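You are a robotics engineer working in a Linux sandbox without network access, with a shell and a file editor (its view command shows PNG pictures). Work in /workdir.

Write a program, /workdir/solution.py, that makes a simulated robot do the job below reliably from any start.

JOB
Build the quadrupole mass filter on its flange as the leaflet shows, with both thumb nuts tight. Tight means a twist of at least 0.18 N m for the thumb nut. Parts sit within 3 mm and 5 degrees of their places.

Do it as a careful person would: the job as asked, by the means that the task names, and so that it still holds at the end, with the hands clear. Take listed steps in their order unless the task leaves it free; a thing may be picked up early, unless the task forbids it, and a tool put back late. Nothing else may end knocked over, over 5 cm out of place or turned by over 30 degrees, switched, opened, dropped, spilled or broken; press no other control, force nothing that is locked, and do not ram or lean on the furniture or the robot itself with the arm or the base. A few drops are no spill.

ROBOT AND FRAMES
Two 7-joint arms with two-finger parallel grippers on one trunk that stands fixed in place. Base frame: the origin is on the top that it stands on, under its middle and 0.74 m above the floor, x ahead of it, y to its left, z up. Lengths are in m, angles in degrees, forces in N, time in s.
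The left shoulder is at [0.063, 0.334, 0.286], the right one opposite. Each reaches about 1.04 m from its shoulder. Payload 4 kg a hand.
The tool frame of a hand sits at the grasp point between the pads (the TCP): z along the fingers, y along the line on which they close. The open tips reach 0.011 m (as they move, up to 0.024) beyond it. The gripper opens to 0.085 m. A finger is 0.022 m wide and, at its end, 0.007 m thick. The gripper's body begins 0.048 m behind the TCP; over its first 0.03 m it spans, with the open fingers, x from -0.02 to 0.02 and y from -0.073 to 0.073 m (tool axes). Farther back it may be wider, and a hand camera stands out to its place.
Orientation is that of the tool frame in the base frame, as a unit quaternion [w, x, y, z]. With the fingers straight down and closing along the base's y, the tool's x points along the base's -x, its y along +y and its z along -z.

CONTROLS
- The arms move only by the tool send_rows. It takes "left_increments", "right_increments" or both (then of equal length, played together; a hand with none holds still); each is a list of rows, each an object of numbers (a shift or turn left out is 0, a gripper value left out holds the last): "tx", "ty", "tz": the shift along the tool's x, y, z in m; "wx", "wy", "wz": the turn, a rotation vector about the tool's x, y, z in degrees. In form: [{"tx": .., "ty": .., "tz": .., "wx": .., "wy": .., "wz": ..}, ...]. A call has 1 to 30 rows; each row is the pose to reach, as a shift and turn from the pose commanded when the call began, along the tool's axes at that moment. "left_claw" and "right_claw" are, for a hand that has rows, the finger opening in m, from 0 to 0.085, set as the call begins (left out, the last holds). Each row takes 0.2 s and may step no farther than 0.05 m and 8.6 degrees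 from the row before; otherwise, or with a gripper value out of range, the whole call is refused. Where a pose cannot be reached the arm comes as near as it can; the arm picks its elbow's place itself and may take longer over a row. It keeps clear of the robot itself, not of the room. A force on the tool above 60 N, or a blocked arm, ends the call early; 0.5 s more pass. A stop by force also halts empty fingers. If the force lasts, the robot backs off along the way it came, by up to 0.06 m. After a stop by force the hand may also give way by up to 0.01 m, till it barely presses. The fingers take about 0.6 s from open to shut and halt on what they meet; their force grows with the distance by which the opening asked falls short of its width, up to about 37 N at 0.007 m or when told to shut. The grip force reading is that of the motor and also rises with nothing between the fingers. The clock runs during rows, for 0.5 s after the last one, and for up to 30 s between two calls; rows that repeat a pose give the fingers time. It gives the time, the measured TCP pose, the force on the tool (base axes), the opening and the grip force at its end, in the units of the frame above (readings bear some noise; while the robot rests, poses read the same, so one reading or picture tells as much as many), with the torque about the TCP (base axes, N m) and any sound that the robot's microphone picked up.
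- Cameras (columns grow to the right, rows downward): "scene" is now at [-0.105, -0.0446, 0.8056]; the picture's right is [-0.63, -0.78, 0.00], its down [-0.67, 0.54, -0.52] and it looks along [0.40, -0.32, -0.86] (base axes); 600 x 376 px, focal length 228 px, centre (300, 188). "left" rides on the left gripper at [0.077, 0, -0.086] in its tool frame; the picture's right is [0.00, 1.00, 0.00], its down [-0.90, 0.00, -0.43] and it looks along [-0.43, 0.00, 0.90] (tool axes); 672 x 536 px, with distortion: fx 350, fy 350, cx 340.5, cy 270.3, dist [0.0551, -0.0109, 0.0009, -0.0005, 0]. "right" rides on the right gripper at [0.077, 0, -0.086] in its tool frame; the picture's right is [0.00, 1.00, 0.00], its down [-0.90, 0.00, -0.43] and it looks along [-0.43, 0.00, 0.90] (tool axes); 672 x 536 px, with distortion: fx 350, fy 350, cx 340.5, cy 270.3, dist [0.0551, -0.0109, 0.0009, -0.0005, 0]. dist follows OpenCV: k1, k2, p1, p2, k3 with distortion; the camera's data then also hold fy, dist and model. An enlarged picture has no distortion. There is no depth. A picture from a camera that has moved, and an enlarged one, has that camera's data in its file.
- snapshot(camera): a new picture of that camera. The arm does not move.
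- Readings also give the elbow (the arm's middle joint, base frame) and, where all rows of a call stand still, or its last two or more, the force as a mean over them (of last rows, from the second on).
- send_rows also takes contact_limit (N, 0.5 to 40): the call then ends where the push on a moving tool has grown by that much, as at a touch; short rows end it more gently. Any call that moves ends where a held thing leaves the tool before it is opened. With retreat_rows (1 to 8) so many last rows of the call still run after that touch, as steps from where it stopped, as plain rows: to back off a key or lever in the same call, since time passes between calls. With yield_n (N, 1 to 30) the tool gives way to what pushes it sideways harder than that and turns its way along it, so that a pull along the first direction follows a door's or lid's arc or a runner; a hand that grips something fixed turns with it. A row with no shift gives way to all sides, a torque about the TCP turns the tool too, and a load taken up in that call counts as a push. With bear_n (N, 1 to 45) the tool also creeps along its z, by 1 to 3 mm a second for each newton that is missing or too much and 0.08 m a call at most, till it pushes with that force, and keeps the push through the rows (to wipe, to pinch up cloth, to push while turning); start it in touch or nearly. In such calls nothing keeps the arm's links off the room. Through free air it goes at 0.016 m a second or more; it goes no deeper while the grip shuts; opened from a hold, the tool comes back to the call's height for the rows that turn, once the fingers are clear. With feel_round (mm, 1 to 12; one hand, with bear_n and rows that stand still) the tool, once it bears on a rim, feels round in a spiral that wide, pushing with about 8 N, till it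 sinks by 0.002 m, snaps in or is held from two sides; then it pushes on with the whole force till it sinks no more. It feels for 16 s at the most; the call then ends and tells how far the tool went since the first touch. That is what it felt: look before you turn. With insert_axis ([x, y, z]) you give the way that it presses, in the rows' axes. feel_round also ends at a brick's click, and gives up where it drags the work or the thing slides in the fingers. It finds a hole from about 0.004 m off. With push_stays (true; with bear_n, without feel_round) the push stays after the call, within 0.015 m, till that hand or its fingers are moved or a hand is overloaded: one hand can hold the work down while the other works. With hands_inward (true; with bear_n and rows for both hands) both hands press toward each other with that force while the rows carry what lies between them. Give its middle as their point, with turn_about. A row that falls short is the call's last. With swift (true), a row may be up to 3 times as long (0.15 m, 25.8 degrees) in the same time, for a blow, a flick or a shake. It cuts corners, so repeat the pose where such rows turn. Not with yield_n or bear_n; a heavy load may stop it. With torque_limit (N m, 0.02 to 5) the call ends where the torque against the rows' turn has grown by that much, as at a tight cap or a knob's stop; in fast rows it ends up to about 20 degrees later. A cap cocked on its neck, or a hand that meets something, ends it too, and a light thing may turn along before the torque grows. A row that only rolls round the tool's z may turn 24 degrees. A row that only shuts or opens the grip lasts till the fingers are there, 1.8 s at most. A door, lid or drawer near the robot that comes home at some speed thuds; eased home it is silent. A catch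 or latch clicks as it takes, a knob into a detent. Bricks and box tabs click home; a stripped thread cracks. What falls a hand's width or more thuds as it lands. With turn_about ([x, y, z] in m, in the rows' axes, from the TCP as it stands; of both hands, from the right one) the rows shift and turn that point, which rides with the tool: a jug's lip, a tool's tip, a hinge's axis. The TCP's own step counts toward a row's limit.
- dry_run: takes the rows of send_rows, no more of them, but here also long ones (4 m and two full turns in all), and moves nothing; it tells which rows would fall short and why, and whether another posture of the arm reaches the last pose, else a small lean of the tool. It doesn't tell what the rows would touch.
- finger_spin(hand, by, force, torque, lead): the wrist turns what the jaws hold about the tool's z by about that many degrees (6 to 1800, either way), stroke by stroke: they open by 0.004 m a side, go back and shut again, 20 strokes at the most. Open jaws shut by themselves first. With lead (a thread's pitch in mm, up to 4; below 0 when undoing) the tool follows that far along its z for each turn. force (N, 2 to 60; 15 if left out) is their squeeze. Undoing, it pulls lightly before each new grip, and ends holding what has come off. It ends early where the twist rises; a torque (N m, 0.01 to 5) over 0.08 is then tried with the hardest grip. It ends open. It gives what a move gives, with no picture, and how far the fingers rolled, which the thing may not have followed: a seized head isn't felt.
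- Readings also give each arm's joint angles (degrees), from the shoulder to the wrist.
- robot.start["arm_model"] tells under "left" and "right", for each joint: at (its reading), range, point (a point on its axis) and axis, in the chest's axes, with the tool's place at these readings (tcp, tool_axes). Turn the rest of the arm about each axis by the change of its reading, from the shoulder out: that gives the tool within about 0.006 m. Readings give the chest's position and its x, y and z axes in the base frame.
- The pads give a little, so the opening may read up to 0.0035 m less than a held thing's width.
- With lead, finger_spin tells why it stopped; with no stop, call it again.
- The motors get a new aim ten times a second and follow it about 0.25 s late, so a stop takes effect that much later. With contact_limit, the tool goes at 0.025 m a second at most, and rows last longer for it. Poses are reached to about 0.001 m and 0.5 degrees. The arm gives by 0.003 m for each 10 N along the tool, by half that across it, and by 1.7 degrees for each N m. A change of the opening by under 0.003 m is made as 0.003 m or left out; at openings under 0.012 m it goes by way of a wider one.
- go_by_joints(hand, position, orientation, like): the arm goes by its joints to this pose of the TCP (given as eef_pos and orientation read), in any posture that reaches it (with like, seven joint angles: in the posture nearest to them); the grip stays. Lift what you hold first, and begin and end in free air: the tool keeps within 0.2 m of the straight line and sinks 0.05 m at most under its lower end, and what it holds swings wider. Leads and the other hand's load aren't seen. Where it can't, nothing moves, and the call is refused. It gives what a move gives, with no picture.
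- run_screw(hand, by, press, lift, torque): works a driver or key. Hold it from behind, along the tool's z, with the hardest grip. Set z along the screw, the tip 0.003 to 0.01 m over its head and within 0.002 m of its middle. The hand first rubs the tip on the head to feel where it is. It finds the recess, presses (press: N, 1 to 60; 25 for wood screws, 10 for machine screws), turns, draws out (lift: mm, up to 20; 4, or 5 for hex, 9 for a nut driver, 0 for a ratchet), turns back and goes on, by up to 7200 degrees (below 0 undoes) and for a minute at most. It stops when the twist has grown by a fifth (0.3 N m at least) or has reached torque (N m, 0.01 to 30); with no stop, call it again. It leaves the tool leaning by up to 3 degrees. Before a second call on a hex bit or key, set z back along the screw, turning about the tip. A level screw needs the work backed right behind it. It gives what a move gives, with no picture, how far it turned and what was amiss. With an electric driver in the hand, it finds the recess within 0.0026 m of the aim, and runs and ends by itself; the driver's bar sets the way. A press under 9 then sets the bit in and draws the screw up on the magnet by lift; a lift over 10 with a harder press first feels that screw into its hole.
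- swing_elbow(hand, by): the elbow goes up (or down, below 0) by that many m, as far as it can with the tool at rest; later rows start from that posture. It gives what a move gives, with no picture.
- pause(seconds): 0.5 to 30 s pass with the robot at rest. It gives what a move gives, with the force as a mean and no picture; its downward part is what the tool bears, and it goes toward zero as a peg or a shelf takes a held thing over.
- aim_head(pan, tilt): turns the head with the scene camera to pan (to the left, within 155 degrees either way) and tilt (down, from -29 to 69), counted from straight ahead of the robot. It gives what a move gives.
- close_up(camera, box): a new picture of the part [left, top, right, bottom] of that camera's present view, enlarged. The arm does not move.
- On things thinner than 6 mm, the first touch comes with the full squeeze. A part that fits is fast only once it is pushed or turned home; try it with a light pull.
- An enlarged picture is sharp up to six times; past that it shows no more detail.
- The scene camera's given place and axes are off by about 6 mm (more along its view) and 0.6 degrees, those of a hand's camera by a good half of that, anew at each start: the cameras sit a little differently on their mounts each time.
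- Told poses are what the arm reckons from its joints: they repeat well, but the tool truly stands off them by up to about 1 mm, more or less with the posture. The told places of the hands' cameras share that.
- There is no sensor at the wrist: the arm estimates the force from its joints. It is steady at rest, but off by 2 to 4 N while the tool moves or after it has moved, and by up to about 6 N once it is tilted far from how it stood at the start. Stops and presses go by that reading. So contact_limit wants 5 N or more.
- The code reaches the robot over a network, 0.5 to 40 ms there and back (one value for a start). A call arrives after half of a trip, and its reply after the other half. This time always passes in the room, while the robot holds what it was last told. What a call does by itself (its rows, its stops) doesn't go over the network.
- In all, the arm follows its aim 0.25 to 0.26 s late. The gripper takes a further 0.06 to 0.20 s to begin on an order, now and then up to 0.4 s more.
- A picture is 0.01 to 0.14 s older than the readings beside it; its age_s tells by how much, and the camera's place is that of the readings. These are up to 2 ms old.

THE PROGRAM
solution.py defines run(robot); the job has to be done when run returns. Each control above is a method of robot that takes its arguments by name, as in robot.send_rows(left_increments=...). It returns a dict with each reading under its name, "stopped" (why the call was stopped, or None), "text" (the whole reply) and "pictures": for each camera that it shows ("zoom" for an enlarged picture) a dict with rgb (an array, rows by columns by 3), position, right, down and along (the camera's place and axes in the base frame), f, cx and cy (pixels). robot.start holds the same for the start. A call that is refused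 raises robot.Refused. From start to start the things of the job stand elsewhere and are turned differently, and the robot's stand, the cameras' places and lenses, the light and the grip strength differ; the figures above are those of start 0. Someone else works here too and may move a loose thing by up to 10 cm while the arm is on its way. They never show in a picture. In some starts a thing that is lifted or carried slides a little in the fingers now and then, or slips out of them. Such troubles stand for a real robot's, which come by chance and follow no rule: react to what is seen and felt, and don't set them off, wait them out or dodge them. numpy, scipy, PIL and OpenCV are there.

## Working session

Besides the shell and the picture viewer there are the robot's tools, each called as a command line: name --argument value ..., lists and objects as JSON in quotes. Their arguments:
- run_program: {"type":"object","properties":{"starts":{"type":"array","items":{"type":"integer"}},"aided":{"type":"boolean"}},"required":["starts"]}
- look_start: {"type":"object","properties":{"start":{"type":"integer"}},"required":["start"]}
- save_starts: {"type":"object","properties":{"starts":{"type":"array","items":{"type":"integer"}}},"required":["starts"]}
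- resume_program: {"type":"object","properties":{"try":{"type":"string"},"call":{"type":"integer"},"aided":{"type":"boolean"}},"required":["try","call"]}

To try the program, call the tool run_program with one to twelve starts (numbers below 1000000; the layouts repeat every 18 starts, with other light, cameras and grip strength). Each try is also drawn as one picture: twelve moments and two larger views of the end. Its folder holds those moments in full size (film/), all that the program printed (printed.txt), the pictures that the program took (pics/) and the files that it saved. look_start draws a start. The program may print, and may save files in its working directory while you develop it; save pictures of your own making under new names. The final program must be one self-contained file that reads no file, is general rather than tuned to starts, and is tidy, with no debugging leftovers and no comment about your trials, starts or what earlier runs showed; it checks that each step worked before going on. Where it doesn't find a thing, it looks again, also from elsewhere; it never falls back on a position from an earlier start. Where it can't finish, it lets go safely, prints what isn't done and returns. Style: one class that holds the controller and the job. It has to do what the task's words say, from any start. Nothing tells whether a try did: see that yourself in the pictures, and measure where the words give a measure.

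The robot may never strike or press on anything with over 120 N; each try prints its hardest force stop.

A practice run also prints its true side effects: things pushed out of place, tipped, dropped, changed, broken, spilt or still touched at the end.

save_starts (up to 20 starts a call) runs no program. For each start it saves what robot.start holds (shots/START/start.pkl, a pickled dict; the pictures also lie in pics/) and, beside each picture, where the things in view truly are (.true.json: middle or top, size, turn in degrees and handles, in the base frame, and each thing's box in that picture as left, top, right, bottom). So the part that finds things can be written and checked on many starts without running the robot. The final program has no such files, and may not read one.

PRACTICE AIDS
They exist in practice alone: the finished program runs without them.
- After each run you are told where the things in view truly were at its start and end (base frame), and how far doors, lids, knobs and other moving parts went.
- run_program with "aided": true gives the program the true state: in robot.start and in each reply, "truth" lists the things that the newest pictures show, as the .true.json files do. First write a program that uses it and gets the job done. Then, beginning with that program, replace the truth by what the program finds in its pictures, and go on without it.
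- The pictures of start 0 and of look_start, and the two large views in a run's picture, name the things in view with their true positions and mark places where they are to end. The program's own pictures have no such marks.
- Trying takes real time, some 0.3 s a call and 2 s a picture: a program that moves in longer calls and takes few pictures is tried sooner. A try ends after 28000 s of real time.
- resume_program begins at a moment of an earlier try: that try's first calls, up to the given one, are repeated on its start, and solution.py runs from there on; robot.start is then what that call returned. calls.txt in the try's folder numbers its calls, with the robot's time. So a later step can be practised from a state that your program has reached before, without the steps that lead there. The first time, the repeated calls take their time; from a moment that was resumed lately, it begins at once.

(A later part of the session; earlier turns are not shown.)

```bash
cd /workdir && cat dev/p2_motion.py dev/p3_look.py
```

```text
    # ---- Moving ----

    def tool(self, hand):
        w, x, y, z = self.now[hand + "_orientation"]
        return frame(self.now[hand + "_eef_pos"], Rotation.from_quat([x, y, z, w]).as_matrix())

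    def rows(self, hand, poses):
        moves = [inv(self.aim[hand]) @ pose for pose in poses]
        numbers = [np.r_[move[:3, 3], np.degrees(rotation_vector(move[:3, :3]))].tolist() for move in moves]
        return {hand + "_increments": [dict(zip(("tx", "ty", "tz", "wx", "wy", "wz"), row)) for row in numbers]}

    def play(self, hand, poses, opening=None, **options):
        """Runs through the poses and tells whether the hand got to the last."""
        if opening is not None:
            options[hand + "_claw"] = float(opening)
        for first in range(0, len(poses), 20):
            chunk = poses[first:first + 20]
            self.now = self.robot.send_rows(**self.rows(hand, chunk), **options)
            asked, reached = chunk[-1], self.tool(hand)
            error = inv(asked) @ reached
            off, askew = norm(error[:3, 3]), rotation_vector(error[:3, :3])
            missed = bool(self.now["stopped"]) or off > 4 * MM or norm(askew) > 0.05
            drift = frame(0.4 * error[:3, 3], rotation(0.4 * askew))
            self.aim[hand] = reached if missed or off > 1.5 * MM else asked @ drift
            self.check_hold(hand)
            if missed:
                return False
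        return True

    def let_go(self):
        """Opens the fingers on the held part, and gives the place where it left them."""
        held, self.held = self.held, None
        self.released.append(middle_of(held.kind, self.tool(held.hand) @ held.pose))
        self.move(held.hand, self.aim[held.hand], opening=PARTS[held.kind].width + 7 * MM)
        return self.released[-1]

    def check_hold(self, hand):
        """If the held part is gone, the fingers open at once, lest they catch on something."""
        if self.held and self.now[hand + "_gripper_width"] < PARTS[self.held.kind].width - 4.5 * MM:
            kind = self.held.kind
            self.astray[kind] = self.let_go()
            raise RuntimeError(f"the {kind} slipped out of the fingers")

    @staticmethod
    def roll(hand, pose):
        """About how far the last joint stands from its middle."""
        upright = rotation(swing(pose[:3, 2], -UP)) @ pose[:3, :3]
        return wrap(azimuth(SHOULDER[hand] - carry(pose, -HAND_LENGTH * UP)) - azimuth(-upright[:, 0]))

    def strain(self, hand, pose):
        """A cost that grows toward the arm's limits and is infinite beyond them."""
        wrist = carry(pose, -HAND_LENGTH * UP)
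        span, out = norm(wrist - SHOULDER[hand]), unit(wrist - SHOULDER[hand])
        roll = abs(self.roll(hand, pose))
        if not 0.255 < span < 0.728 or roll > 140:
            return np.inf
        along = (span ** 2 + FOREARM ** 2 - UPPER_ARM ** 2) / (2 * span)
        forearm = along * out - np.sqrt(FOREARM ** 2 - along ** 2) * unit(UP - out * out[2])
        bend = angle(forearm, pose[:3, 2])
        from_other = min(norm((carry(pose, -back * UP) - SHOULDER[OTHER[hand]])[:2]) for back in (0.05, 0.15, 0.3))
        if bend > 114 or from_other < 0.1:
            return np.inf
        excess = np.array([(span - 0.67) * 25, (0.3 - span) * 15, (bend - 100) / 15, (0.14 - from_other) * 50])
        return np.maximum(excess, 0).sum() + 0.4 * (roll / 140) ** 2

    def line(self, hand, start, goal, step):
        """Poses from one to another, rolled the way that keeps the last joint in its range."""
        tip = swing(start[:3, 2], goal[:3, 2])
        twist = azimuth(((rotation(tip) @ start[:3, :3]).T @ goal[:3, :3])[:, 0])
        twist += 360 * round((self.roll(hand, goal) - self.roll(hand, start) - twist) / 360)
        degrees = np.degrees(norm(tip)) + abs(twist)
        number = int(max(distance(start, goal) / step, degrees / min(8, 600 * step))) + 1
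        return [frame(start[:3, 3] + f * (goal[:3, 3] - start[:3, 3]),
                      rotation(f * tip) @ start[:3, :3] @ turn("z", f * twist))
                for f in np.arange(1, number + 1) / number]

    def path(self, hand, stops, step):
        legs = zip([self.aim[hand]] + stops, stops)
        return [pose for start, goal in legs if not np.allclose(start, goal)
                for pose in self.line(hand, start, goal, step) + [goal]] or stops[-1:]

    def move(self, hand, goal, step=0.02, **options):
        return self.play(hand, self.path(hand, [goal], step), **options)

    def in_reach(self, hand, stops):
        poses = self.path(hand, stops, 0.05)
        poses = poses[::-(len(poses) // 28 + 1)][::-1]
        return "every row is in reach" in self.robot.dry_run(**self.rows(hand, poses))

    def route(self, hand, goal, then=()):
        """The stops of a way to the goal that keeps clear of all known things, or None."""
        start, opening = self.aim[hand], self.now[hand + "_gripper_width"]
        own, others = hand_solids(opening, opening), self.obstacles()
        if self.held:
            own = np.vstack([own, placed(SOLIDS[self.held.kind], self.held.pose)])
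        at_ends = gaps([start, goal], own, others)

        def clear(stops):
            poses = self.path(hand, stops, 0.01)
            from_ends = np.array([[norm((pose - end)[:2, 3]) for end in (start, goal)] for pose in poses])
            wanted = np.minimum((at_ends + 0.25 * np.maximum(from_ends - 0.02, 0)[..., None]).min(1), 0.02)
            return np.all(gaps(poses, own, others) > wanted - 2 * MM)

        def via(pose, aside, level):
            away = unit((pose[:3, 3] - SHOULDER[OTHER[hand]]) * (1, 1, 0) + (0.1, 0, 0))
            return shifted(pose, aside * away + UP * max(0, level - pose[2, 3]))

        top = max(start[2, 3], goal[2, 3])
        for leave, arrive in ((0, 0), (0.1, 0), (0, 0.1)):
            for level in (0, top, top + 0.04, top + 0.09, top + 0.15):
                stops = [via(start, leave, 0), via(start, leave, level),
                         via(goal, arrive, level), via(goal, arrive, 0), goal]
                if clear(stops):
                    if self.in_reach(hand, stops + list(then)):
                        return stops
                    break
        return None

    def travel(self, hand, goal, then=(), opening=None):
        """Goes to the goal if there is a way, and if the poses that are to follow are in reach."""
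        self.park(OTHER[hand])
        stops = self.route(hand, goal, then)
        if stops is None:
            return False
        self.parked.discard(hand)
        if not self.play(hand, self.path(hand, stops, 0.045), opening):
            raise RuntimeError(f"the {hand} arm was held up on its way")
        return True

    def unwind(self, hand):
        """Rolls the free hand back from the end of its last joint's range."""
        model = self.robot.start["arm_model"][hand]
        way = np.sign(np.dot(model["axis"][6], np.array(model["tool_axes"])[:, 2]))
        joint = way * self.now[hand + "_joint angles"][6]
        back = np.arange(8, abs(joint) - 82, 8) * -np.sign(joint)
        self.play(hand, [self.aim[hand] @ frame(axes=turn("z", degrees)) for degrees in back])

    def park(self, hand):
        """Takes an arm up and out of the way, with its elbow up."""
        if hand in self.parked:
            return
        place = np.array([0.3, 0.2, 0.36] if hand == "left" else [0.42, -0.55, 0.36])
        goal = frame(place, down(azimuth(SHOULDER[hand] - place)))
        self.move(hand, shifted(self.aim[hand], UP * max(0, 0.26 - self.aim[hand][2, 3])), 0.045)
        self.unwind(hand)
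        if min(self.now[hand + "_joint angles"][1::2]) < 0:
            self.now = self.robot.go_by_joints(hand=hand, position=place.tolist(), like=[0, 20, 0, 90, 0, 75, 0],
                                               orientation=np.roll(Rotation.from_matrix(goal[:3, :3]).as_quat(), 1).tolist())
            self.aim[hand] = self.tool(hand)
        if not self.move(hand, goal, 0.045):
            raise RuntimeError(f"the {hand} arm did not get out of the way")
        self.parked.add(hand)

    # ---- Looking ----

    def seated_solids(self, flange):
        return np.vstack([NOTHING] + [placed(SOLIDS[s.kind], flange @ frame(s.seat)) for s in self.seated])

    def fixtures(self):
        """The solids of the flange with its parts, and of the boards."""
        return np.vstack([placed(SOLIDS["flange"], self.flange), self.seated_solids(self.flange)]
                         + [placed(SOLIDS[name], pose) for name, pose in self.boards.items()])

    def obstacles(self, without=None):
        loose = [placed(SOLIDS[one.kind], one.pose) for one in self.loose if one is not without]
        return np.vstack([TABLE, self.leaflet, self.fixtures()] + loose)

    def look(self, hand, points, margin, hidden=NOTHING):
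        """An enlarged picture from a hand's camera that shows some points, with a margin round them."""
        tool, lens, opening = self.tool(hand), self.lenses[hand], self.now[hand + "_gripper_width"]
        view = SimpleNamespace(pose=tool @ lens.pose @ self.mounts[hand], f=lens.f, centre=lens.centre)
        points, size = np.reshape(points, (-1, 3)), np.array(lens.rgb.shape[1::-1])
        at = self.project(view, points)
        reach = np.ptp(at, axis=0) / 2 + margin * lens.f / carry(inv(view.pose), points)[:, 2].mean()
        reach = size * np.clip(max(reach / size), 0.085, 0.5)
        middle = np.clip((at.min(0) + at.max(0)) / 2, reach, size - reach)
        box = np.r_[middle - reach, middle + reach].astype(int).tolist()
        shot = self.robot.close_up(camera=hand, box=box)["pictures"]["zoom"]
        fingers = placed(hand_solids(opening, opening)[:7], tool)
        return self.prepared(shot, self.mounts[hand], np.vstack([fingers, hidden]))

    def watch(self, point, away, views, hands=SHOULDER, worth=None):
        """Brings a camera before a point and gives its hand, or None.

        Each view is a bearing from the arm's side, a tilt from the vertical and a roll. The best comes first,
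        unless a function tells the worth of each place for the camera.
        """
        options = []
        for hand, (rank, (bearing, tilt, roll)) in product(hands, enumerate(views)):
            toward = azimuth(SHOULDER[hand] - point)
            sight = turn("z", toward + bearing) @ turn("y", tilt) @ turn("z", -bearing)
            eye, axes = point + away * sight[:, 2], sight @ down(-roll, 10)
            goal = frame(eye - axes @ self.lenses[hand].pose[:3, 3], axes)
            cost = self.strain(hand, goal) + 0.8 * (hand in self.parked) + (-worth(eye) if worth else 0.3 * rank)
            options.append((cost, hand, goal))
        for cost, hand, goal in sorted(options, key=lambda option: option[0]):
            if cost < np.inf and self.travel(hand, goal):
                return hand
        return None

    def overview(self):
        """Enlarged pictures of the table from the head."""
        view, pictures = self.prepared(self.robot.snapshot(camera="scene")["pictures"]["scene"]), []
        size = np.array(view.rgb.shape[1::-1])
        for x, y in product((0.08, 0.42, 0.76), (-0.34, 0.0)):
            at = self.project(view, np.array(list(product((x - 0.18, x + 0.18), (y - 0.18, y + 0.18), [0]))))
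            low, high = np.clip([at.min(0), at.max(0)], 0, size).astype(int).tolist()
            if min(np.subtract(high, low)) > 20:
                pictures.append(self.prepared(self.robot.close_up(camera="scene", box=low + high)["pictures"]["zoom"]))
        return pictures

    def find_leaflet(self):
        """Finds the leaflet where it stands before the robot, for the hands to keep clear of it."""
        self.robot.aim_head(pan=0, tilt=42)
        picture = self.prepared(self.robot.snapshot(camera="scene")["pictures"]["scene"])
        places, guesses = np.mgrid[0.3:1.0:0.008, -0.15:0.3:0.008, 0:1].reshape(3, -1, 1).transpose(1, 2, 0), []
        for yaw in range(-40, 41, 2):
            points, along = self.visible_edges(EDGES["leaflet"][::2], frame(axes=turn("z", yaw)), 10 * UP)
            ways = self.project(picture, places + points + along * MM) - self.project(picture, places + points)
            score = self.agreement(picture, places + points, self.double_angle(ways))
            guesses.append((score.max(), frame(places[score.argmax(), 0], turn("z", yaw))))
        fits = [self.fit([picture], EDGES["leaflet"], guess, (5, 5, 3), (0.4, 0.4, 1))
                for _, guess in sorted(guesses, key=lambda guess: -guess[0])[:6]]
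        best = max(fits, key=lambda fit: fit.merit)
        if best.support > 0.4:
            self.leaflet = placed(SOLIDS["leaflet"], best.pose)

    def spot(self, pictures, name, middle, reach, most):
        """Fits of the flange's face or of a board, the best first."""
        level, pixel, yaws = (16, 1.5, range(0, 45, 5)) if name == "flange" else (8, 3, range(-180, 180, 3))
        fits = []
        for guess in self.search(pictures, EDGES[name], np.eye(4), middle, reach, most, level * MM, pixel * MM, yaws):
            picture = min(pictures, key=lambda p: norm(self.project(p, guess[:3, 3]) - np.array(p.rgb.shape[1::-1]) / 2))
            fits.append(self.fit([picture], EDGES[name], guess, (2, 2, 2), (0.3, 0.3, 2)))
        return sorted(fits, key=lambda fit: -fit.merit)

    def fit_flange(self, picture, guess, with_parts=False, slack=1):
        """Fits what shows of the flange and its studs and, if asked, of the parts on it."""
        groups = [FLANGE] + [EDGES[s.kind] + np.r_[s.seat / MM, np.zeros(10)] for s in self.seated if with_parts]
        level = frame(guess[:3, 3] * (1, 1, 0), turn("z", azimuth(guess[:3, 0])))
        return self.fit([picture], np.vstack(groups), level, (1.5, 1.5, 0.4 * slack), (0.07 * slack, 0.07 * slack, 1.5),
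                        screens=self.seated_solids(level))

    def find_flange(self, picture, slack=1):
        """Finds the flange and the way its studs lie, anywhere in a picture."""
        fits = []
        for face in self.spot([picture], "flange", self.flange[:3, 3], 0.2, 3)[:1]:
            for degrees in range(0, 360, 45):
                fit = self.fit_flange(picture, face.pose @ frame(axes=turn("z", degrees)), True, slack)
                fit.merit -= 0.0002 * angle(fit.pose[:3, 0], self.flange[:3, 0])
                fits.append(fit)
        best = max(fits, key=lambda fit: fit.merit, default=None)
        if best and best.support > 0.45:
            self.flange = best.pose
            return True
        return False

    def measure_flange(self, hand):
        """Renews the flange's pose; False if it has to be looked at again."""
        hidden = placed(SOLIDS[self.held.kind], self.tool(hand) @ self.held.pose) if self.held else NOTHING
        points = carry(self.flange, FLANGE[:, :3] * MM)
        fit = self.fit_flange(self.look(hand, points, 8 * MM, hidden), self.flange)
        if fit.support > 0.5:
            self.flange = fit.pose
            return True
< truncated lines 267-323 >
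...(self, kind, place):
        """How a part may rest near a place: its pose over the origin, and how to search for it so."""
        model = PARTS[kind]
        floors, half = [8 * MM if model.round else 14 * MM], model.width / 2
        if kind in self.astray and norm((place - self.flange[:3, 3])[:2]) < 0.15:
            floors += [s.seat[2] + PARTS[s.kind].height for s in self.seated if not PARTS[s.kind].round][-1:]
        for floor in floors:
            pixel, yaws = (0.7 * MM, [0]) if model.round else (1.5 * MM, range(0, 180, 5))
            yield frame(floor * UP), dict(level=floor + model.height, pixel=pixel, yaws=yaws)
            if kind in self.astray and model.round:
                yaws = range(0, 180, 4) if model.either_way else range(0, 360, 8)
                yield (frame((model.height / 2, 0, floor + half), turn("y", -90)),
                       dict(level=floor + 1.5 * half, band=0.6 * half, pixel=half / 9, yaws=yaws))

    def suited(self, picture, kind, pose):
        """The picture as it best shows a part in about that pose, with the model that goes with it.

        For a part that may lie anywhere, the edges of all that is fixed are struck out.
        """
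        picture = SimpleNamespace(**vars(picture), model=EDGES[kind])
        if kind in self.astray:
            things = [(FLANGE, self.flange)] + [(EDGES[name], place) for name, place in self.boards.items()]
            things += [(EDGES[s.kind], self.flange @ frame(s.seat)) for s in self.seated]
            clear = (picture.margin > 0).astype(np.uint8)
            for edges, place in things:
                edges = self.uncovered(edges, place, picture, self.seated_solids(self.flange))
                points, along = self.visible_edges(edges, place, picture.pose[:3, 3])
                strokes = self.project(picture, np.stack([points - 3 * MM * along, points + 3 * MM * along], axis=1))
                cv2.polylines(clear, list(strokes.round().astype(np.int32)), False, 0)
            picture.margin = cv2.distanceTransform(clear, cv2.DIST_L2, 3)
        if kind == "rod" and abs(pose[2, 2]) < 0.7:
            picture = self.golden(picture)
            picture.model = EDGES["rod outline"]
        return picture

    def fit_lying(self, pictures, kind, pose):
        """The rough pose of a part on its side, which may lean on something or lie on top of it."""
        def fit(guess, shift, twist, ways):
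            return self.fit(pictures, pictures[0].model, guess, (*shift, PARTS[kind].height / MM / 12), (5, twist, 0.01),
                            (ways, guess[:3, :3]), middle_of(kind, guess), self.fixtures())

        middle, way = middle_of(kind, pose), unit(pose[:3, 2] * (1, 1, 0))
        level, sight = np.cross(way, UP), unit(pictures[0].pose[:3, 3] - middle)
        flat = frame(middle, np.column_stack([np.cross(level, way), level, way])) @ frame(-PARTS[kind].height / 2 * UP)
        flat = self.grounded(pictures[0], kind, flat, 0.05)
        fits = [fit(flat, (0.5, 1.5), 0.5, flat[:3, :3])]
        fits[0].merit += 0.06
        for tip, lift in product((-25, 0, 25), (0.006, 0.022)):
            guess = self.nudged(flat, middle_of(kind, flat), np.r_[lift * sight, np.radians(tip) * level])
            fits.append(fit(guess, (8, 2), 9, np.column_stack([sight, level, way])))
        return max(fits, key=lambda one: one.merit).pose

    def fit_part(self, pictures, kind, pose, shift, twist, unsure=False):
        """Fits what shows of a part; its distance from the first camera is the least certain.

        If its pose is unsure, it may be upside down, lie crosswise or lean, though a plate is likeliest to lie flat.
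        """
        model, edges, upright, screens = PARTS[kind], pictures[0].model, abs(pose[2, 2]) > 0.7, self.fixtures()
        shifts, twists = (shift, shift, 2.5 * shift), (twist, twist, 0.01 if model.round else 4)
        fits, ways = [], [pose]
        if unsure and not model.either_way:
            ways.append(flipped(kind, pose))
        if unsure and kind == "spacer" and not upright:
            ways.append(self.nudged(pose, middle_of(kind, pose), np.r_[0, 0, 0, np.pi / 2 * UP]))
        for way in ways:
            if unsure and not upright:
                way = self.fit_lying(pictures, kind, way)
            pivot = middle_of(kind, way) + upright * np.sign(way[2, 2]) * way[:3, 2] * model.height / 2
            sight = rotation(swing(UP, pictures[0].pose[:3, 3] - pivot))
            fits.append(self.fit(pictures, edges, way, shifts, twists, (sight, way[:3, :3]), pivot, screens))
            if model.round:
                fits[-1].pose = self.grounded(pictures[0], kind, fits[-1].pose, (5 if len(pictures) == 1 else 2) * MM)
            elif kind in self.astray:
                flat = self.nudged(way, pivot, np.r_[0, 0, 0, swing(way[:3, 2], way[2, 2] * UP)])
                flat = self.grounded(pictures[0], kind, flat, 20 * MM)
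                fits.append(self.fit(pictures, edges, flat, (shift, shift, 0.3), (0.2, 0.2, 4), screens=screens))
                fits[-1].evidence *= 1.15
        return max(fits, key=lambda fit: fit.evidence)

    def sightings(self, picture, kind, middle, reach):
        """The fits of all that looks like a part of a kind."""
        model, astray = PARTS[kind], kind in self.astray
        for rest, how in self.rests(kind, middle):
            shown = self.suited(picture, kind, rest)
            shift, twist, least = (1.2, 1.5, 0.42 if rest[2, 2] > 0.7 else 0.36) if model.round else (2, 10, 0.55)
            guesses = [self.grounded(picture, kind, guess, 10 * MM * (astray and model.round))
                       for guess in self.search([shown], shown.model, rest, middle, reach, 200 if astray else 40, **how)
                       if self.has_colour(picture, kind, guess) and abs(self.drop(kind, guess)) < 40 * MM]
            for guess in guesses[:self.left(kind) + (6 if astray else 3)]:
                fit = self.fit_part([shown], kind, guess, shift, twist, astray)
                if fit.support > least and self.has_colour(picture, kind, fit.pose):
                    yield SimpleNamespace(kind=kind, first_look=picture, looks=[], **vars(fit))

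    def find_parts(self, picture, kinds, middle, reach):
        """The parts of these kinds that show in a picture; where two fits overlap, the better founded one."""
        found = [one for kind in kinds for one in self.sightings(picture, kind, middle, reach)]
        kept, taken = [], np.vstack([TABLE, placed(SOLIDS["flange"][0], self.flange), self.seated_solids(self.flange)])
        for one in sorted(found, key=lambda one: -one.evidence):
            free = gaps([one.pose], np.array(SOLIDS[one.kind]), taken).min() > -8 * MM
            if free and sum(other.kind == one.kind for other in kept) < self.left(one.kind) and not any(
                    self.overlays(picture, one, other) for other in kept):
                kept.append(one)
                taken = np.vstack([taken, placed(SOLIDS[one.kind], one.pose)])
        return kept

    def overlays(self, picture, one, other):
        """Whether a part's highest face shows just where another part does."""
        eye, top = picture.pose[:3, 3], max((pose[:3, 3] for pose in (one.pose, flipped(one.kind, one.pose))),
                                            key=lambda point: point[2])
        return not self.in_sight(top[None] + 0.2 * unit(top - eye), eye, placed(SOLIDS[other.kind], other.pose))[0]

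    def left(self, kind):
        """How many parts of a kind are still to be put in."""
        return sum(s.kind == kind for s in STEPS[len(self.seated):])

    def known(self, kind):
        return [one for one in self.loose if one.kind == kind]

    def forget(self, one):
        """Strikes a loose part from what is known, along with any earlier sighting of it."""
        middle = middle_of(one.kind, one.pose)
        self.loose = [other for other in self.loose
                      if other.kind != one.kind or norm(middle_of(other.kind, other.pose) - middle) > 10 * MM]

    def survey(self, place, kinds, attempt):
        """Looks at a place from above, and renews what is known of the boards and parts there."""
        place, roll = np.r_[place[:2], 0.03], (0, 60, -60, 110, -110)[attempt % 5]
        hand = self.watch(place, 0.33, [(0, tilt, roll) for tilt in (5, -8, 18, 30, -20)])
        if hand is None:
            return
        picture = self.look(hand, place, 0.135, self.leaflet)
        for name in {PARTS[kind].board for kind in kinds}:
            for fit in self.spot([picture], name, place, 0.25, 3)[:1]:
                if fit.support > 0.5:
                    self.boards[name] = fit.pose
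        found = self.find_parts(picture, [kind for kind in kinds if self.left(kind)], place, 0.18)
        self.loose = [one for one in self.loose if one.kind not in kinds or norm((one.pose[:3, 3] - place)[:2]) > 0.15]
        for one in found:
            self.forget(one)
            self.loose.append(one)

    def doubtful(self, kind):
        """Those parts of a kind that has gone astray that one look from above does not place for sure."""
        def plain(one):
            upright = one.pose[2, 2] > (0.9 if PARTS[kind].round else 0.999)
            return upright and PARTS[kind].either_way and abs(self.drop(kind, one.pose)) < 1.5 * MM

        return [one for one in self.known(kind) if kind in self.astray and not one.looks and not plain(one)]

    def examine(self, one):
        """Looks at a part from a second side; it is forgotten unless both looks show it."""
        kind, middle, screens = one.kind, middle_of(one.kind, one.pose), self.obstacles(one)[1:]
        points, first = carry(one.pose, EDGES[kind][::4, :3] * MM), unit(one.first_look.pose[:3, 3] - middle)
        length = one.pose[:3, 2] * PARTS[kind].round * norm(one.pose[:2, 2])

        def worth(eye):
            apart = unit(eye - middle) - first
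            return 12 * self.in_sight(points, eye, screens).mean() * min(norm(apart - length * (apart @ length)), 0.4)

        hand = self.watch(middle, 0.25, [(bearing, 25, 0) for bearing in range(0, 360, 30)], worth=worth)
        if hand:
            pictures = one.first_look, self.look(hand, outline(kind, one.pose), 25 * MM)
            looks = [self.suited(picture, kind, one.pose) for picture in pictures]
            self.forget(one)
            one = SimpleNamespace(kind=kind, looks=looks, **vars(self.fit_part(looks, kind, one.pose, 2, 8, unsure=True)))
            if one.support > 0.44:
                self.forget(one)
                self.loose.append(one)

    def locate(self, kind, attempt):
        """Finds the loose parts of a kind: where one was lost, on their board, or anywhere on the table.

        With each second attempt it looks at one more place before it settles for what it has seen.
        Parts that have fallen over are given alone, since they may be in the way of the others.
        """
        board = PARTS[kind].board
        kinds = [other for other in PARTS if PARTS[other].board == board]
        places = [self.astray[kind]] if kind in self.astray else []
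        places += [self.boards[board][:3, 3]] if board in self.boards else self.leads[board]
        raster = np.array(list(product(np.arange(0.06, 0.9, 0.16), np.arange(-0.32, 0.05, 0.17), [0])))
        places += sorted(raster, key=lambda place: norm(place - (places or [self.flange[:3, 3]])[0]))
        for number, place in enumerate(places):
            if number == 1:
                self.astray.setdefault(kind, places[0])
            self.survey(place, kinds, attempt)
            for middle in [middle_of(kind, one.pose) for one in self.doubtful(kind)[:1]]:
                if norm((middle - place)[:2]) > 0.07:
                    self.survey(middle, kinds, attempt)
            for one in self.doubtful(kind)[::-1]:
                self.examine(one)
            known = self.known(kind)
            if known and number >= attempt // 2:
                known = [one for one in known if one.pose[2, 2] < 0.9] or known
                if number:
                    self.astray[kind] = max(known, key=lambda one: one.merit).pose[:3, 3]
                return known
        raise RuntimeError(f"no {kind} is to be seen")

    def check_grip(self, hand):
        """Sees how the held part lies between the fingers, and renews what is known of it."""
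        kind, tool = self.held.kind, self.tool(hand)
        pose, pivot = tool @ self.held.pose, carry(tool, (fingertip(PARTS[kind].width) - 5 * MM) * UP)

        def fit(guess, slide, swivel):
            return self.fit([picture], EDGES[kind], guess, (slide, 0.3 + slide / 15, slide),
                            (min(swivel, 1.5), swivel, min(swivel, 1.5)), (tool[:3, :3], tool[:3, :3]), pivot)

        picture = self.look(hand, outline(kind, pose), 10 * MM)
        best, far = fit(pose, 0.6, 0.5), fit(pose, 3, 5)
        if far.merit > best.merit + 0.02:
            best = fit(far.pose, 1, 0.8)
        if best.support < 0.55:
            picture = self.look(hand, outline(kind, pose), 35 * MM)
            guesses = [self.nudged(pose, pivot, np.r_[0, 0, 0, np.radians(degrees) * tool[:3, 1]])
                       for degrees in range(-40, 41, 8)]
            far = max((fit(fit(guess, 6, 4).pose, 1, 0.8) for guess in guesses), key=lambda fit: fit.merit)
            if far.support > best.support + 0.12:
                best = far
        if best.support < 0.35:
            raise RuntimeError(f"the {kind} cannot be made out between the fingers")
        self.held.pose = inv(tool) @ best.pose

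    def inspect(self, step):
        """The pose of a part on its stud or in its hole, at whatever height; None if it is not there."""
        twist = 0.3 if PARTS[step.kind].round else 1.0
        upper = EDGES[step.kind][EDGES[step.kind][:, 2] > PARTS[step.kind].height / MM - 20]
        views = [(bearing, 22, roll) for bearing, roll in ((90, 60), (-90, -60), (0, 0), (180, 0), (45, 0), (-135, 0))]
        for attempt in range(3):
            hand = self.watch(carry(self.flange, 0.09 * UP), 0.23, views[2 * attempt:])
            if not (hand and self.measure_flange(hand)):
                continue
            poses = [self.flange @ frame(np.r_[step.seat[:2], height])
                     for height in np.arange(step.seat[2], step.entry + 3 * MM, 3 * MM)]
            picture = self.look(hand, [outline(step.kind, pose) for pose in (poses[0], poses[-1])], 5 * MM)
            fits = []
            for pose in poses:
                fits.append(self.fit([picture], upper, pose, (0.8, 0.8, 1.2), (twist, twist, twist / 2),
                                     screens=self.seated_solids(self.flange)))
                if fits[-1].support > 0.7:
                    break
            best = max(fits, key=lambda fit: fit.merit)
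            if best.support > (0.38 if self.has_colour(picture, step.kind, best.pose) else 0.55):
                return best.pose
        return None
```

```bash
cd /workdir && cat dev/p4_hand.py
```

```text
    # ---- Taking and putting ----

    @staticmethod
    def grips(kind):
        """Ways to hold a part: a cost, and the tool's pose in the part's frame.

        The lean of a long part is hard to make out if the camera sees it from its end.
        """
        model = PARTS[kind]
        rim = (4 if kind == "nut" else 2) * MM
        axis = np.outer(np.arange(rim, model.height - rim + 0.1 * MM, 0.5 * MM), UP)
        offsets = (0, 2, -2, 4.5, -4.5, 7, -7) if model.round else (0, 12, -12, 33, -33)
        leans = (0, 12, -12, 24, -24, 36, -36, 48, -48) + (60, -60, 72, -72, 90) * model.round
        for lean, offset, (rank, depth) in product(leans, offsets, enumerate(model.depths)):
            axes, tip = down(0, lean), np.array([offset * MM, 0, model.height - depth])
            cost = 0.4 * rank + abs(lean) / (30 if lean > 0 else 16) + abs(offset) / (3 if model.round else 25)
            if model.round:
                x, _, z = ((axis - tip) @ axes).T
                bite = 0.5 * np.sum((np.abs(x) < 10 * MM) & (z < -MM))
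                cost += 6 / min(bite, 8) + 3 * (model.long and 20 < lean < 55) if bite > 3 else np.inf
            if cost < np.inf and (depth > 0 or abs(lean) > 30):
                yield cost, frame(tip - axes[:, 2] * fingertip(model.width), axes)

    @staticmethod
    def spins(kind):
        return [frame(axes=turn("z", degrees)) for degrees in range(0, 360, 15 if PARTS[kind].round else 180)]

    @staticmethod
    def above(tool, height):
        """The tool drawn back upward, in the plane between its fingers."""
        return shifted(tool, height * unit(UP - tool[:3, 1] * tool[2, 1]))

    def placings(self, hand, step, grip):
        """Ways to bring a part so held to its seat, the best first: a cost, its spin, and how high it is let go."""
        model, options, others = PARTS[step.kind], [], self.obstacles()
        own = hand_solids(model.width, model.width + 7 * MM)
        lowest = (THREAD_START - 3 * MM if step.kind == "nut" else step.seat[2] + MM)
        heights = lowest + np.array([0, 2, 4, 7, 10, 13, 16, 20, 24, 28, 34, 42, 52, 65, 80, 100, 130]) * MM
        heights = np.r_[heights[heights < step.entry], step.entry + 10 * MM]
        for spin in self.spins(step.kind):
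            tools = [self.flange @ frame(np.r_[step.seat[:2], height]) @ spin @ grip for height in heights]
            strain = max(self.strain(hand, tools[0]), self.strain(hand, tools[-1]))
            if strain < np.inf:
                gap = np.minimum.accumulate(gaps(tools, own, others).min(1)[::-1])[::-1]
                costs = np.where((gap > MM) & (heights <= step.latest), strain + (heights - lowest) / 0.04, np.inf)
                costs += 1.5 * np.exp(-gap / (2 * MM))
                options.append((costs.min(), spin, heights[costs.argmin()]))
        return sorted((option for option in options if option[0] < np.inf), key=lambda option: option[0])

    def attitudes(self, kind, grip):
        """Ways to put a part so held on the table: a cost, and its pose over the origin.

        It may stand, lie on its side, or lean so far toward its underside that it tips onto it.
        """
        model, own = PARTS[kind], hand_solids(PARTS[kind].width, PARTS[kind].width + 7 * MM)
        for tilt in (0,) + (90, -90) * model.round + (35, -35, 55, -55) * (not model.either_way):
            rest = frame(axes=turn("y", tilt)) @ frame(-model.height / 2 * UP)
            sunk = gaps([rest], np.array(SOLIDS[kind]), TABLE[None]).min()
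            fall = max(0, sunk - gaps([rest @ grip], own, TABLE[None]).min())
            lean = angle((rest @ grip)[:3, 2], -UP)
            if lean < 80 and fall < 15 * MM:
                yield abs(tilt) / 25 + (lean / 50) ** 2 + 150 * fall, shifted(rest, (fall - sunk) * UP)

    def grasps(self, parts, step, detour):
        """Ways to take one of the parts, the best first.

        With a direct grasp the part can go into its seat; with any other it has to be set down first, at the
        cost of a detour. Each way is worked out only when it is the cheapest left: first its hand, then its opening.
        """
        model, queue, known, order = PARTS[step.kind], [], {}, count()

        def offer(cost, **details):
            if cost < np.inf:
                heappush(queue, (cost, next(order), SimpleNamespace(**details)))

        def onward(hand, hold):
            if (hand, id(hold)) not in known:
                seats = self.placings(hand, step, hold) if angle(hold[:3, 2], -UP) < (75 if model.long else 50) else []
                known[hand, id(hold)] = [min((option[0] for option in options), default=np.inf)
                                         for options in (seats, self.attitudes(step.kind, hold))]
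            return known[hand, id(hold)]

        same, over = np.eye(4), flipped(step.kind, np.eye(4))
        for one, (cost, hold) in product(parts, self.grips(step.kind)):
            lever = abs(carry(hold, fingertip(model.width) * UP)[2] - model.height / 2) * norm(one.pose[:2, 2])
            for end in (same, over):
                if (one.pose @ end)[2, 2] > -0.6:
                    offer(cost + 60 * lever - one.merit, part=one, end=end if model.either_way else same,
                          hold=hold if model.either_way else end @ hold)
        while queue:
            cost, _, grasp = heappop(queue)
            if hasattr(grasp, "opening"):
                yield grasp
            elif hasattr(grasp, "hand"):
                tools = [self.above(grasp.part.pose @ grasp.grip, height * MM) for height in (0, 7, 16, 30, 50)]
                for play, extra in ((12 * MM, 0), (6 * MM, 0.7), (3.5 * MM, 2.5)):
                    gap = gaps(tools, hand_solids(model.width, model.width + play), self.obstacles(grasp.part)).min(0)
                    if gap.min() > 0 and self.strain(grasp.hand, tools[-1]) < np.inf:
                        seat, table = onward(grasp.hand, grasp.hold)
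                        direct = seat < np.inf
                        extra += 1.5 * np.exp(-gap / (2 * MM)).sum() + (seat if direct else table + detour)
                        offer(cost + extra, opening=model.width + play, direct=direct, **vars(grasp))
            else:
                for spin, hand in product(self.spins(step.kind), SHOULDER):
                    grip = grasp.end @ spin @ grasp.hold
                    tool = grasp.part.pose @ grip
                    if tool[2, 2] < -0.55:
                        extra = self.strain(hand, tool) + 0.5 * (hand in self.parked) + 2 * abs(tool[2, 1])
                        offer(cost + extra, hand=hand, grip=grip, **vars(grasp))

    def approach(self, parts, step, detour):
        """Brings a hand over one of the parts and gives the grasp, once a close look agrees with it.

        Gives None if there is no way to take any of them.
        """
        model, refused = PARTS[step.kind], list(self.missed)
        for _ in range(6):
            for grasp in self.grasps(parts, step, detour):
                one, tool = grasp.part, grasp.part.pose @ grasp.grip
                if len(refused) < 100 and not any(alike(tool, other, 8 * MM) for other in refused):
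                    if self.travel(grasp.hand, self.above(tool, 50 * MM), [tool], grasp.opening):
                        break
                    refused.append(tool)
            else:
                return None
            picture = self.look(grasp.hand, outline(one.kind, one.pose), (10 if one.pose[2, 2] > 0.99 else 22) * MM)
            looks = [self.suited(picture, one.kind, one.pose)] + one.looks
            fit = self.fit_part(looks, one.kind, one.pose, 1.5, 2 if model.round else 4)
            if fit.support > 0.48:
                one.pose = fit.pose
            elif not one.looks:
                parts = [other for other in parts if other is not one]
                self.forget(one)
                if not parts:
                    raise RuntimeError(f"the {step.kind} is not where it was seen")
                continue
            if alike(one.pose @ grasp.grip, tool, 2.5 * MM):
                return grasp
            parts = [one]
        raise RuntimeError(f"the looks at the {step.kind} do not agree")

    def drag(self, one):
        """Draws a part to where there is more room, with the shut fingers pressed on its top."""
        model, others, options = PARTS[one.kind], self.obstacles(one), []
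        top = min(model.height / max(abs(one.pose[2, 2]), 0.01), model.width / max(norm(one.pose[:2, 2]), 0.01)) / 2
        touch = middle_of(one.kind, one.pose) + top * UP
        for bearing in range(0, 360, 20):
            way = 0.05 * turn("z", bearing)[:, 0]
            slid = [shifted(one.pose, share * way + 2 * MM * UP) for share in (0.2, 0.4, 0.7, 1)]
            room = gaps(slid, np.array(SOLIDS[one.kind]), others[1:]).min(1)
            outward = abs((touch + way - self.flange[:3, 3])[1] + 0.03)
            for hand, yaw, lean in product(SHOULDER, range(0, 360, 45), (0, 25) * bool(room.min() > -MM)):
                tool = frame(touch, down(yaw, lean)) @ frame(-fingertip(0) * UP)
                cost = self.strain(hand, tool) + lean / 25 - 150 * room[-1] + 40 * max(outward - 0.06, 0)
                options.append((cost + self.dice.random(), hand, tool, way))
        for cost, hand, tool, way in sorted(options, key=lambda option: option[0]):
            stops = [shifted(tool, share * way) for share in np.linspace(0.1, 1, 10)]
            if cost < np.inf and gaps([tool] + stops, hand_solids(0, 0), others).min() > MM and self.travel(
                    hand, shifted(tool, 30 * MM * UP), stops, opening=0):
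                self.move(hand, shifted(tool, -6 * MM * UP), 0.004, contact_limit=6)
                self.play(hand, [shifted(self.aim[hand], stop[:3, 3] - tool[:3, 3]) for stop in stops], bear_n=8)
                self.rise(hand)
                self.forget(one)
                self.astray[one.kind] = touch + way
                return
        raise RuntimeError(f"there is no way to take the {one.kind}")

    def take(self, grasp):
        """Goes down to a part and shuts the fingers on it; beside a thin one they brush the top that it lies on."""
        hand, one, model = grasp.hand, grasp.part, PARTS[grasp.part.kind]
        thin = model.height < 5 * MM and abs(self.drop(one.kind, one.pose)) < 2 * MM
        tool = shifted(one.pose @ grasp.grip, -1.8 * MM * thin * UP)
        self.missed.append(tool)
        self.move(hand, self.above(tool, 25 * MM))
        self.move(hand, tool, 0.005, contact_limit=8)
        if distance(self.tool(hand), tool) > 2.5 * MM:
            raise RuntimeError(f"the fingers met something on their way to the {one.kind}")
        self.move(hand, self.aim[hand], opening=0 if model.round else model.width - 12 * MM)
        self.forget(one)
        if abs(self.now[hand + "_gripper_width"] - model.width) > 2.5 * MM:
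            self.move(hand, self.aim[hand], opening=grasp.opening)
            raise RuntimeError(f"the fingers did not shut on the {one.kind}")
        self.held, self.missed = SimpleNamespace(kind=one.kind, hand=hand, pose=inv(grasp.hold)), []

    def carry_to_flange(self, step):
        """Takes the held part to where the camera sees the flange past it, and measures the flange."""
        hand, model = self.held.hand, PARTS[step.kind]
        face = EDGES["flange"][:, :3] * MM
        own = np.vstack([hand_solids(model.width, model.width)[:7], placed(SOLIDS[step.kind], self.held.pose)])
        for attempt in range(3):
            options = []
            for cost, spin, _ in self.placings(hand, step, inv(self.held.pose))[:3]:
                hover = self.flange @ frame(np.r_[step.seat[:2], 0.18]) @ spin @ inv(self.held.pose)
                for x, y in product(np.arange(-0.12, 0.13, 0.04), repeat=2):
                    tool = shifted(hover, (x, y, 0.02 * attempt))
                    camera = SimpleNamespace(**{**vars(self.lenses[hand]), "pose": tool @ self.lenses[hand].pose})
                    points = carry(self.flange, face)
                    shown = np.all(np.abs(self.project(camera, points) / camera.centre - 1) < 0.9, axis=1)
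                    shown &= self.in_sight(points, camera.pose[:3, 3],
                                           np.vstack([placed(own, tool), self.seated_solids(self.flange)]))
                    way = distance(self.aim[hand], tool) + np.hypot(x, y)
                    options.append((cost + self.strain(hand, tool) - 6 * min(shown.mean(), 0.85) + 4 * way, tool))
            options = [tool for cost, tool in sorted(options, key=lambda option: option[0])[:8] if cost < np.inf]
            if any(self.travel(hand, tool) for tool in options) and self.measure_flange(hand):
                return
        raise RuntimeError(f"the {step.kind} cannot be brought to the flange")

    def seat_pose(self, step, spin, height, aside=(0, 0)):
        """The tool's pose with the held part over its seat."""
        return self.flange @ frame(np.r_[step.seat[:2] + aside, height]) @ spin @ inv(self.held.pose)

    def held_height(self):
        """How high over the table the held part's underside is; of a plate, at the higher of its holes."""
        pose = inv(self.flange) @ self.tool(self.held.hand) @ self.held.pose
        return pose[2, 3] + abs(pose[2, 0]) * (0 if PARTS[self.held.kind].round else 34 * MM)

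    def ease_past(self, step, spin, edge, attempt):
        """Lowers the held part past an edge at some height, and tells whether it got past.

        Later attempts aim a little aside. Where the part is caught, it goes on in a small helix.
        """
        def ring(radius, phase):
            return radius * np.array([np.cos(phase), np.sin(phase)])

        hand, aside = self.held.hand, ring(min(attempt, 1.5) * 0.5 * MM, 2.4 * attempt)
        spin = spin @ frame(axes=turn("z", (0, 0, 0.6, -0.6)[attempt % 4]))
        self.move(hand, self.seat_pose(step, spin, edge + 3 * MM, aside), 3 * MM, contact_limit=10)
        below = self.seat_pose(step, spin, edge - 6 * MM, aside)
        if not self.move(hand, below, 1.5 * MM, contact_limit=6):
            heights = self.held_height() - 0.2 * MM * np.arange(14)
            self.play(hand, [self.seat_pose(step, spin, height, aside + ring(1.1 * MM, 1.1 * i))
                             for i, height in enumerate(heights)] + [self.seat_pose(step, spin, heights[-1], aside)])
            self.move(hand, below, 1.5 * MM, contact_limit=6)
        self.check_grip(hand)
        return self.held_height() < edge - 3.5 * MM

    def enter(self, step):
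        """Starts the held part onto the studs or into its hole; gives its spin and how high it is to be let go."""
        hand = self.held.hand
        for attempt in range(4):
            for _ in range(3):
                for _, spin, release in self.placings(hand, step, inv(self.held.pose))[:8]:
                    hover = self.seat_pose(step, spin, step.entry + 10 * MM)
                    if self.travel(hand, hover, [self.seat_pose(step, spin, release)]):
                        break
                else:
                    raise RuntimeError(f"the {step.kind} cannot go into its seat as it is held")
                self.check_grip(hand)
                if distance(self.seat_pose(step, spin, step.entry + 10 * MM), hover) < 2 * MM:
                    break
            if self.ease_past(step, spin, step.entry, attempt):
                return spin, release
            self.move(hand, shifted(self.aim[hand], 18 * MM * UP), 0.005)
            self.carry_to_flange(step)
        raise RuntimeError(f"the {step.kind} does not go in")

    def lower(self, step, spin, release):
        """Slides the held part down its guide, lets it go and draws the hand clear."""
        hand = self.held.hand
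        if step.entry > STUD_STEP > release - MM and self.held_height() > STUD_STEP - 3 * MM:
            attempts = 8 if step.latest < STUD_STEP else 1
            any(self.ease_past(step, spin, STUD_STEP, attempt) for attempt in range(attempts))
        if release < self.held_height() - MM:
            self.move(hand, self.seat_pose(step, spin, release), 0.004, contact_limit=8)
        self.let_go()
        self.rise(hand)

    def rise(self, hand):
        """Draws an empty hand straight up: over the studs if it is near them, else a little."""
        place = self.aim[hand][:3, 3]
        near = norm((place - self.flange[:3, 3])[:2]) < 0.12
        self.move(hand, shifted(self.aim[hand], UP * max(0.03, near * (0.2 - place[2]))))

    def free_spots(self):
        """Poses on the table for the held part, the best first."""
        hand, kind, grip = self.held.hand, self.held.kind, inv(self.held.pose)
        width, others, options = PARTS[kind].width, self.obstacles()[1:], []
        own = np.vstack([hand_solids(width, width + 7 * MM), placed(SOLIDS[kind], self.held.pose)])
        spots = [frame(self.flange[:3, 3] * (1, 1, 0) + (x, y, 0))
                 for x, y in product(np.arange(-0.18, 0.19, 0.03), np.arange(-0.12, 0.04, 0.03))]
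        crowding = -gaps(spots, solid(0, 100, radius=50)[None], others).min(1) / 0.02 + self.dice.random(len(spots))
        for (cost, rest), i, yaw in product(self.attitudes(kind, grip), np.argsort(crowding)[:12], range(0, 360, 30)):
            pose = spots[i] @ frame(axes=turn("z", yaw)) @ rest
            cost += crowding[i] + self.strain(hand, pose @ grip)
            if cost < np.inf and gaps([pose @ grip], own, others).min() > 8 * MM:
                options.append((cost, pose))
        return [pose for _, pose in sorted(options, key=lambda option: option[0])]

    def set_down(self):
        """Puts the held part on a free spot of the table, from where it can be taken anew."""
        with suppress(RuntimeError):
            self.check_grip(self.held.hand)
        hand, kind, grip = self.held.hand, self.held.kind, inv(self.held.pose)
        for pose in self.free_spots()[:60]:
            if self.travel(hand, shifted(pose @ grip, 30 * MM * UP), [pose @ grip]):
                self.move(hand, shifted(pose @ grip, -2 * MM * UP), 0.004, contact_limit=6)
                break
        else:
            self.move(hand, shifted(self.aim[hand], -self.aim[hand][2, 3] * UP), 0.004, contact_limit=6)
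        self.astray[kind] = self.let_go()
        self.released.pop()
        self.rise(hand)
```

```bash
cd /workdir && cat dev/p5_job.py; cat dev/chaos.py; cat dev/build.sh
```

```text
    # ---- The job ----

    def prepare(self):
        """Finds the flange and the boards, and calibrates the hands' cameras."""
        for hand in SHOULDER:
            self.park(hand)
        self.find_leaflet()
        for pan, tilt in ((-25, 60), (-40, 55), (0, 55), (-10, 68)):
            self.robot.aim_head(pan=pan, tilt=tilt)
            pictures, middle = self.overview(), np.array([0.42, -0.15, 0])
            for board in self.leads:
                self.leads[board] = [fit.pose[:3, 3] for fit in self.spot(pictures, board, middle, 0.6, 4)[:2]]
            for fit in self.spot(pictures, "flange", middle, 0.55, 4)[:2]:
                self.flange = fit.pose
                if fit.support > 0.4 and all(self.calibrate(hand) or self.calibrate(hand) for hand in ("right", "left")):
                    return
            for hand in SHOULDER:
                self.park(hand)
        raise RuntimeError("the flange is not to be seen")

    def recover(self):
        """After a setback: puts down what is held, and draws the working hand clear."""
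        if self.held:
            hand = self.held.hand
            try:
                self.rise(hand)
                self.set_down()
            except (RuntimeError, self.robot.Refused) as setback:
                print(f"Setback: {setback}.")
        for hand in SHOULDER:
            if hand not in self.parked and not self.held:
                self.rise(hand)

    def install(self, step):
        """Puts a part into its seat; each round begins with a look at how far that has come."""
        self.released = []
        for attempt in range(16):
            try:
                near = any(norm((place - self.flange[:3, 3])[:2]) < 0.09 for place in self.released)
                pose = self.inspect(step) if near else None
                height = None if pose is None else (inv(self.flange) @ pose)[2, 3]
                if pose is None:
                    self.fetch(step, self.locate(step.kind, attempt))
                elif abs(height - step.seat[2]) < 2 * MM:
                    self.seated.append(step)
                    return
                elif step.kind == "nut" and height < THREAD_START + 2 * MM:
                    self.run_down(step, height)
                else:
                    self.free(step, pose)
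            except (RuntimeError, self.robot.Refused) as setback:
                print(f"Setback: {setback}.")
                self.recover()
        raise RuntimeError(f"the {step.kind} is not in its seat")

    def fetch(self, step, parts):
        """Brings one of the parts to its seat or, if that cannot be done, to where it can be taken better."""
        grasp = self.approach(parts, step, detour=5) if len(self.missed) < 2 else None
        if grasp is None:
            self.missed = []
            self.drag(max(parts, key=lambda one: one.merit))
            return
        self.take(grasp)
        if not self.move(grasp.hand, shifted(self.aim[grasp.hand], 36 * MM * UP), 0.008, contact_limit=15):
            raise RuntimeError(f"the {step.kind} does not come free")
        if grasp.direct:
            self.carry_to_flange(step)
            self.lower(step, *self.enter(step))
        else:
            self.set_down()

    def free(self, step, pose):
        """Takes hold of a part that hangs above its seat, and works it down."""
        grasp = self.approach([SimpleNamespace(kind=step.kind, pose=pose, merit=0, looks=[])], step, np.inf)
        if grasp is None:
            self.missed = []
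            raise RuntimeError(f"the {step.kind} hangs where it cannot be taken")
        self.take(grasp)
        held = inv(self.flange) @ self.aim[grasp.hand] @ self.held.pose
        spin = frame(axes=turn("z", azimuth(held[:3, 0])))
        options = self.placings(grasp.hand, step, grasp.hold)
        release = min(options, key=lambda option: norm(option[1] - spin))[2]
        any(self.ease_past(step, spin, max(held[2, 3], release + 6 * MM), attempt) for attempt in range(4))
        self.lower(step, spin, release)

    def straddle(self, step, height):
        """Sets open fingers round a nut on its stud, with room to turn; gives the hand."""
        model = PARTS["nut"]
        place = carry(self.flange, np.r_[step.seat[:2], height + model.height - 10 * MM + fingertip(model.width)])
        tools = {hand: frame(place, down(azimuth(SHOULDER[hand] - place) + 60)) for hand in SHOULDER}
        for hand in sorted(tools, key=lambda hand: self.strain(hand, tools[hand]) + (hand in self.parked)):
            if self.travel(hand, shifted(tools[hand], 25 * MM * UP), [tools[hand]], model.width + 10 * MM):
                if self.move(hand, tools[hand], 0.004, contact_limit=8):
                    return hand
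                break
        raise RuntimeError("the fingers do not get round the nut")

    def run_down(self, step, height):
        """Spins a nut down its thread until it meets the lens."""
        hand = self.straddle(step, height)
        lowest = self.aim[hand][2, 3] - (height - step.seat[2]) - MM
        for _ in range(6):
            self.now = self.robot.finger_spin(hand=hand, by=720, force=15, torque=0.25, lead=1.0)
            self.aim[hand] = self.tool(hand)
            if self.now["stopped"] or self.aim[hand][2, 3] < lowest:
                break
        self.rise(hand)
        self.unwind(hand)

    def wring(self, step):
        """Turns a seated nut on with the hardest grip, and tells whether it is tight.

        It is, once it bears twice the twist that is asked for, or stands still while its corners prise the fingers open.
        """
        hand = self.straddle(step, step.seat[2])
        self.move(hand, self.aim[hand], opening=0)
        slack = self.robot.pause(seconds=0.5)[hand + "_wrist_torque"][2]
        twists, widths, tight = [0.0], [self.now[hand + "_gripper_width"]], False
        while not tight and len(twists) < 22 and self.move(hand, self.aim[hand] @ frame(axes=turn("z", 5))):
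            twists.append(self.now[hand + "_wrist_torque"][2] - slack)
            widths.append(self.now[hand + "_gripper_width"])
            prised = widths[-1] > min(widths) + 0.6 * MM and np.ptp(twists) > TIGHT
            tight = prised or min(twists[-2:]) > 2.3 * TIGHT
        self.move(hand, self.aim[hand], opening=PARTS["nut"].width + 10 * MM)
        self.rise(hand)
        self.unwind(hand)
        return tight

    def tighten(self, step):
        for attempt in range(5):
            try:
                self.inspect(step)
                if attempt:
                    self.run_down(step, step.seat[2] + MM)
                if self.wring(step):
                    return
            except (RuntimeError, self.robot.Refused) as setback:
                print(f"Setback: {setback}.")
                self.recover()
        raise RuntimeError("a thumb nut is not tight")

    def build(self):
        try:
            self.prepare()
            self.locate("rod", 0)
            for step in STEPS:
                self.install(step)
            for step in STEPS[-2:]:
                self.tighten(step)
            print("The mass filter is built, and both thumb nuts are tight.")
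        except (RuntimeError, self.robot.Refused) as failure:
            missing = [step.kind for step in STEPS[len(self.seated):]] + ["tightening the nuts"]
            print(f"Not finished: {failure}. Still to do: {', '.join(missing)}.")
            self.recover()
        for hand in SHOULDER:
            with suppress(RuntimeError, self.robot.Refused):
                self.park(hand)


def run(robot):
    Builder(robot).build()


# ---- CHAOS: deliberate drops ----
import os as _os
_P = {'entrance lens': .4, 'white collar': .7, 'sleeve': .6, 'pink collar': .5, 'rod': .4, 'spacer': .7, 'exit lens': .7, 'nut': .8}
_R = np.random.default_rng(); _C = {'n': None, 'step': -1}
_take, _play, _insp, _ease = Builder.take, Builder.play, Builder.inspect, Builder.ease_past
def _take2(s, g):
    _take(s, g); _C['n'] = None
    if _C['step'] != len(s.seated):
        _C['step'] = len(s.seated)
        if _R.random() < _P[g.part.kind]: _C['n'] = int(_R.integers(8, 26))
def _play2(s, hand, poses, opening=None, **k):
    if not s.held or _C['n'] is None or hand != s.held.hand: return _play(s, hand, poses, opening, **k)
    if _C['n'] >= len(poses): _C['n'] -= len(poses); return _play(s, hand, poses, opening, **k)
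    n, _C['n'] = _C['n'], None
    if n: _play(s, hand, poses[:n], opening, **k)
    _say(s, 'CHAOS drop', s.held.kind, _d(s.tool(hand) @ s.held.pose))
    _play(s, hand, poses[n:n + 1], PARTS[s.held.kind].width + .006)
    return _play(s, hand, [s.aim[hand]] * 2, 0)
def _ease2(s, *a): _C['n'] = None; return _ease(s, *a)
def _insp2(s, st):
    r = _insp(s, st)
    if r is not None and st.kind == 'nut' and r[2, 3] < THREAD_START + .002: return s.flange @ frame(st.seat)
    return r
Builder.take, Builder.play, Builder.inspect, Builder.ease_past = _take2, _play2, _insp2, _ease2
Builder.tighten = lambda s, st: None
_loc = Builder.locate
def _loc2(s, kind, attempt):
    if attempt >= 7: raise SystemError('enough')
    return _loc(s, kind, attempt)
Builder.locate = _loc2
#!/bin/sh
cd /workdir
cat dev/p0_head.py dev/p0_init.py dev/p1_*.py dev/p2_*.py dev/p3_*.py dev/p4_*.py dev/p5_*.py > solution.py
[ "$1" = final ] || cat dev/tail.py >> solution.py
[ -n "$2" ] && cat "$2" >> solution.py
python3 -m py_compile solution.py && wc -l solution.py; rm -rf __pycache__
```

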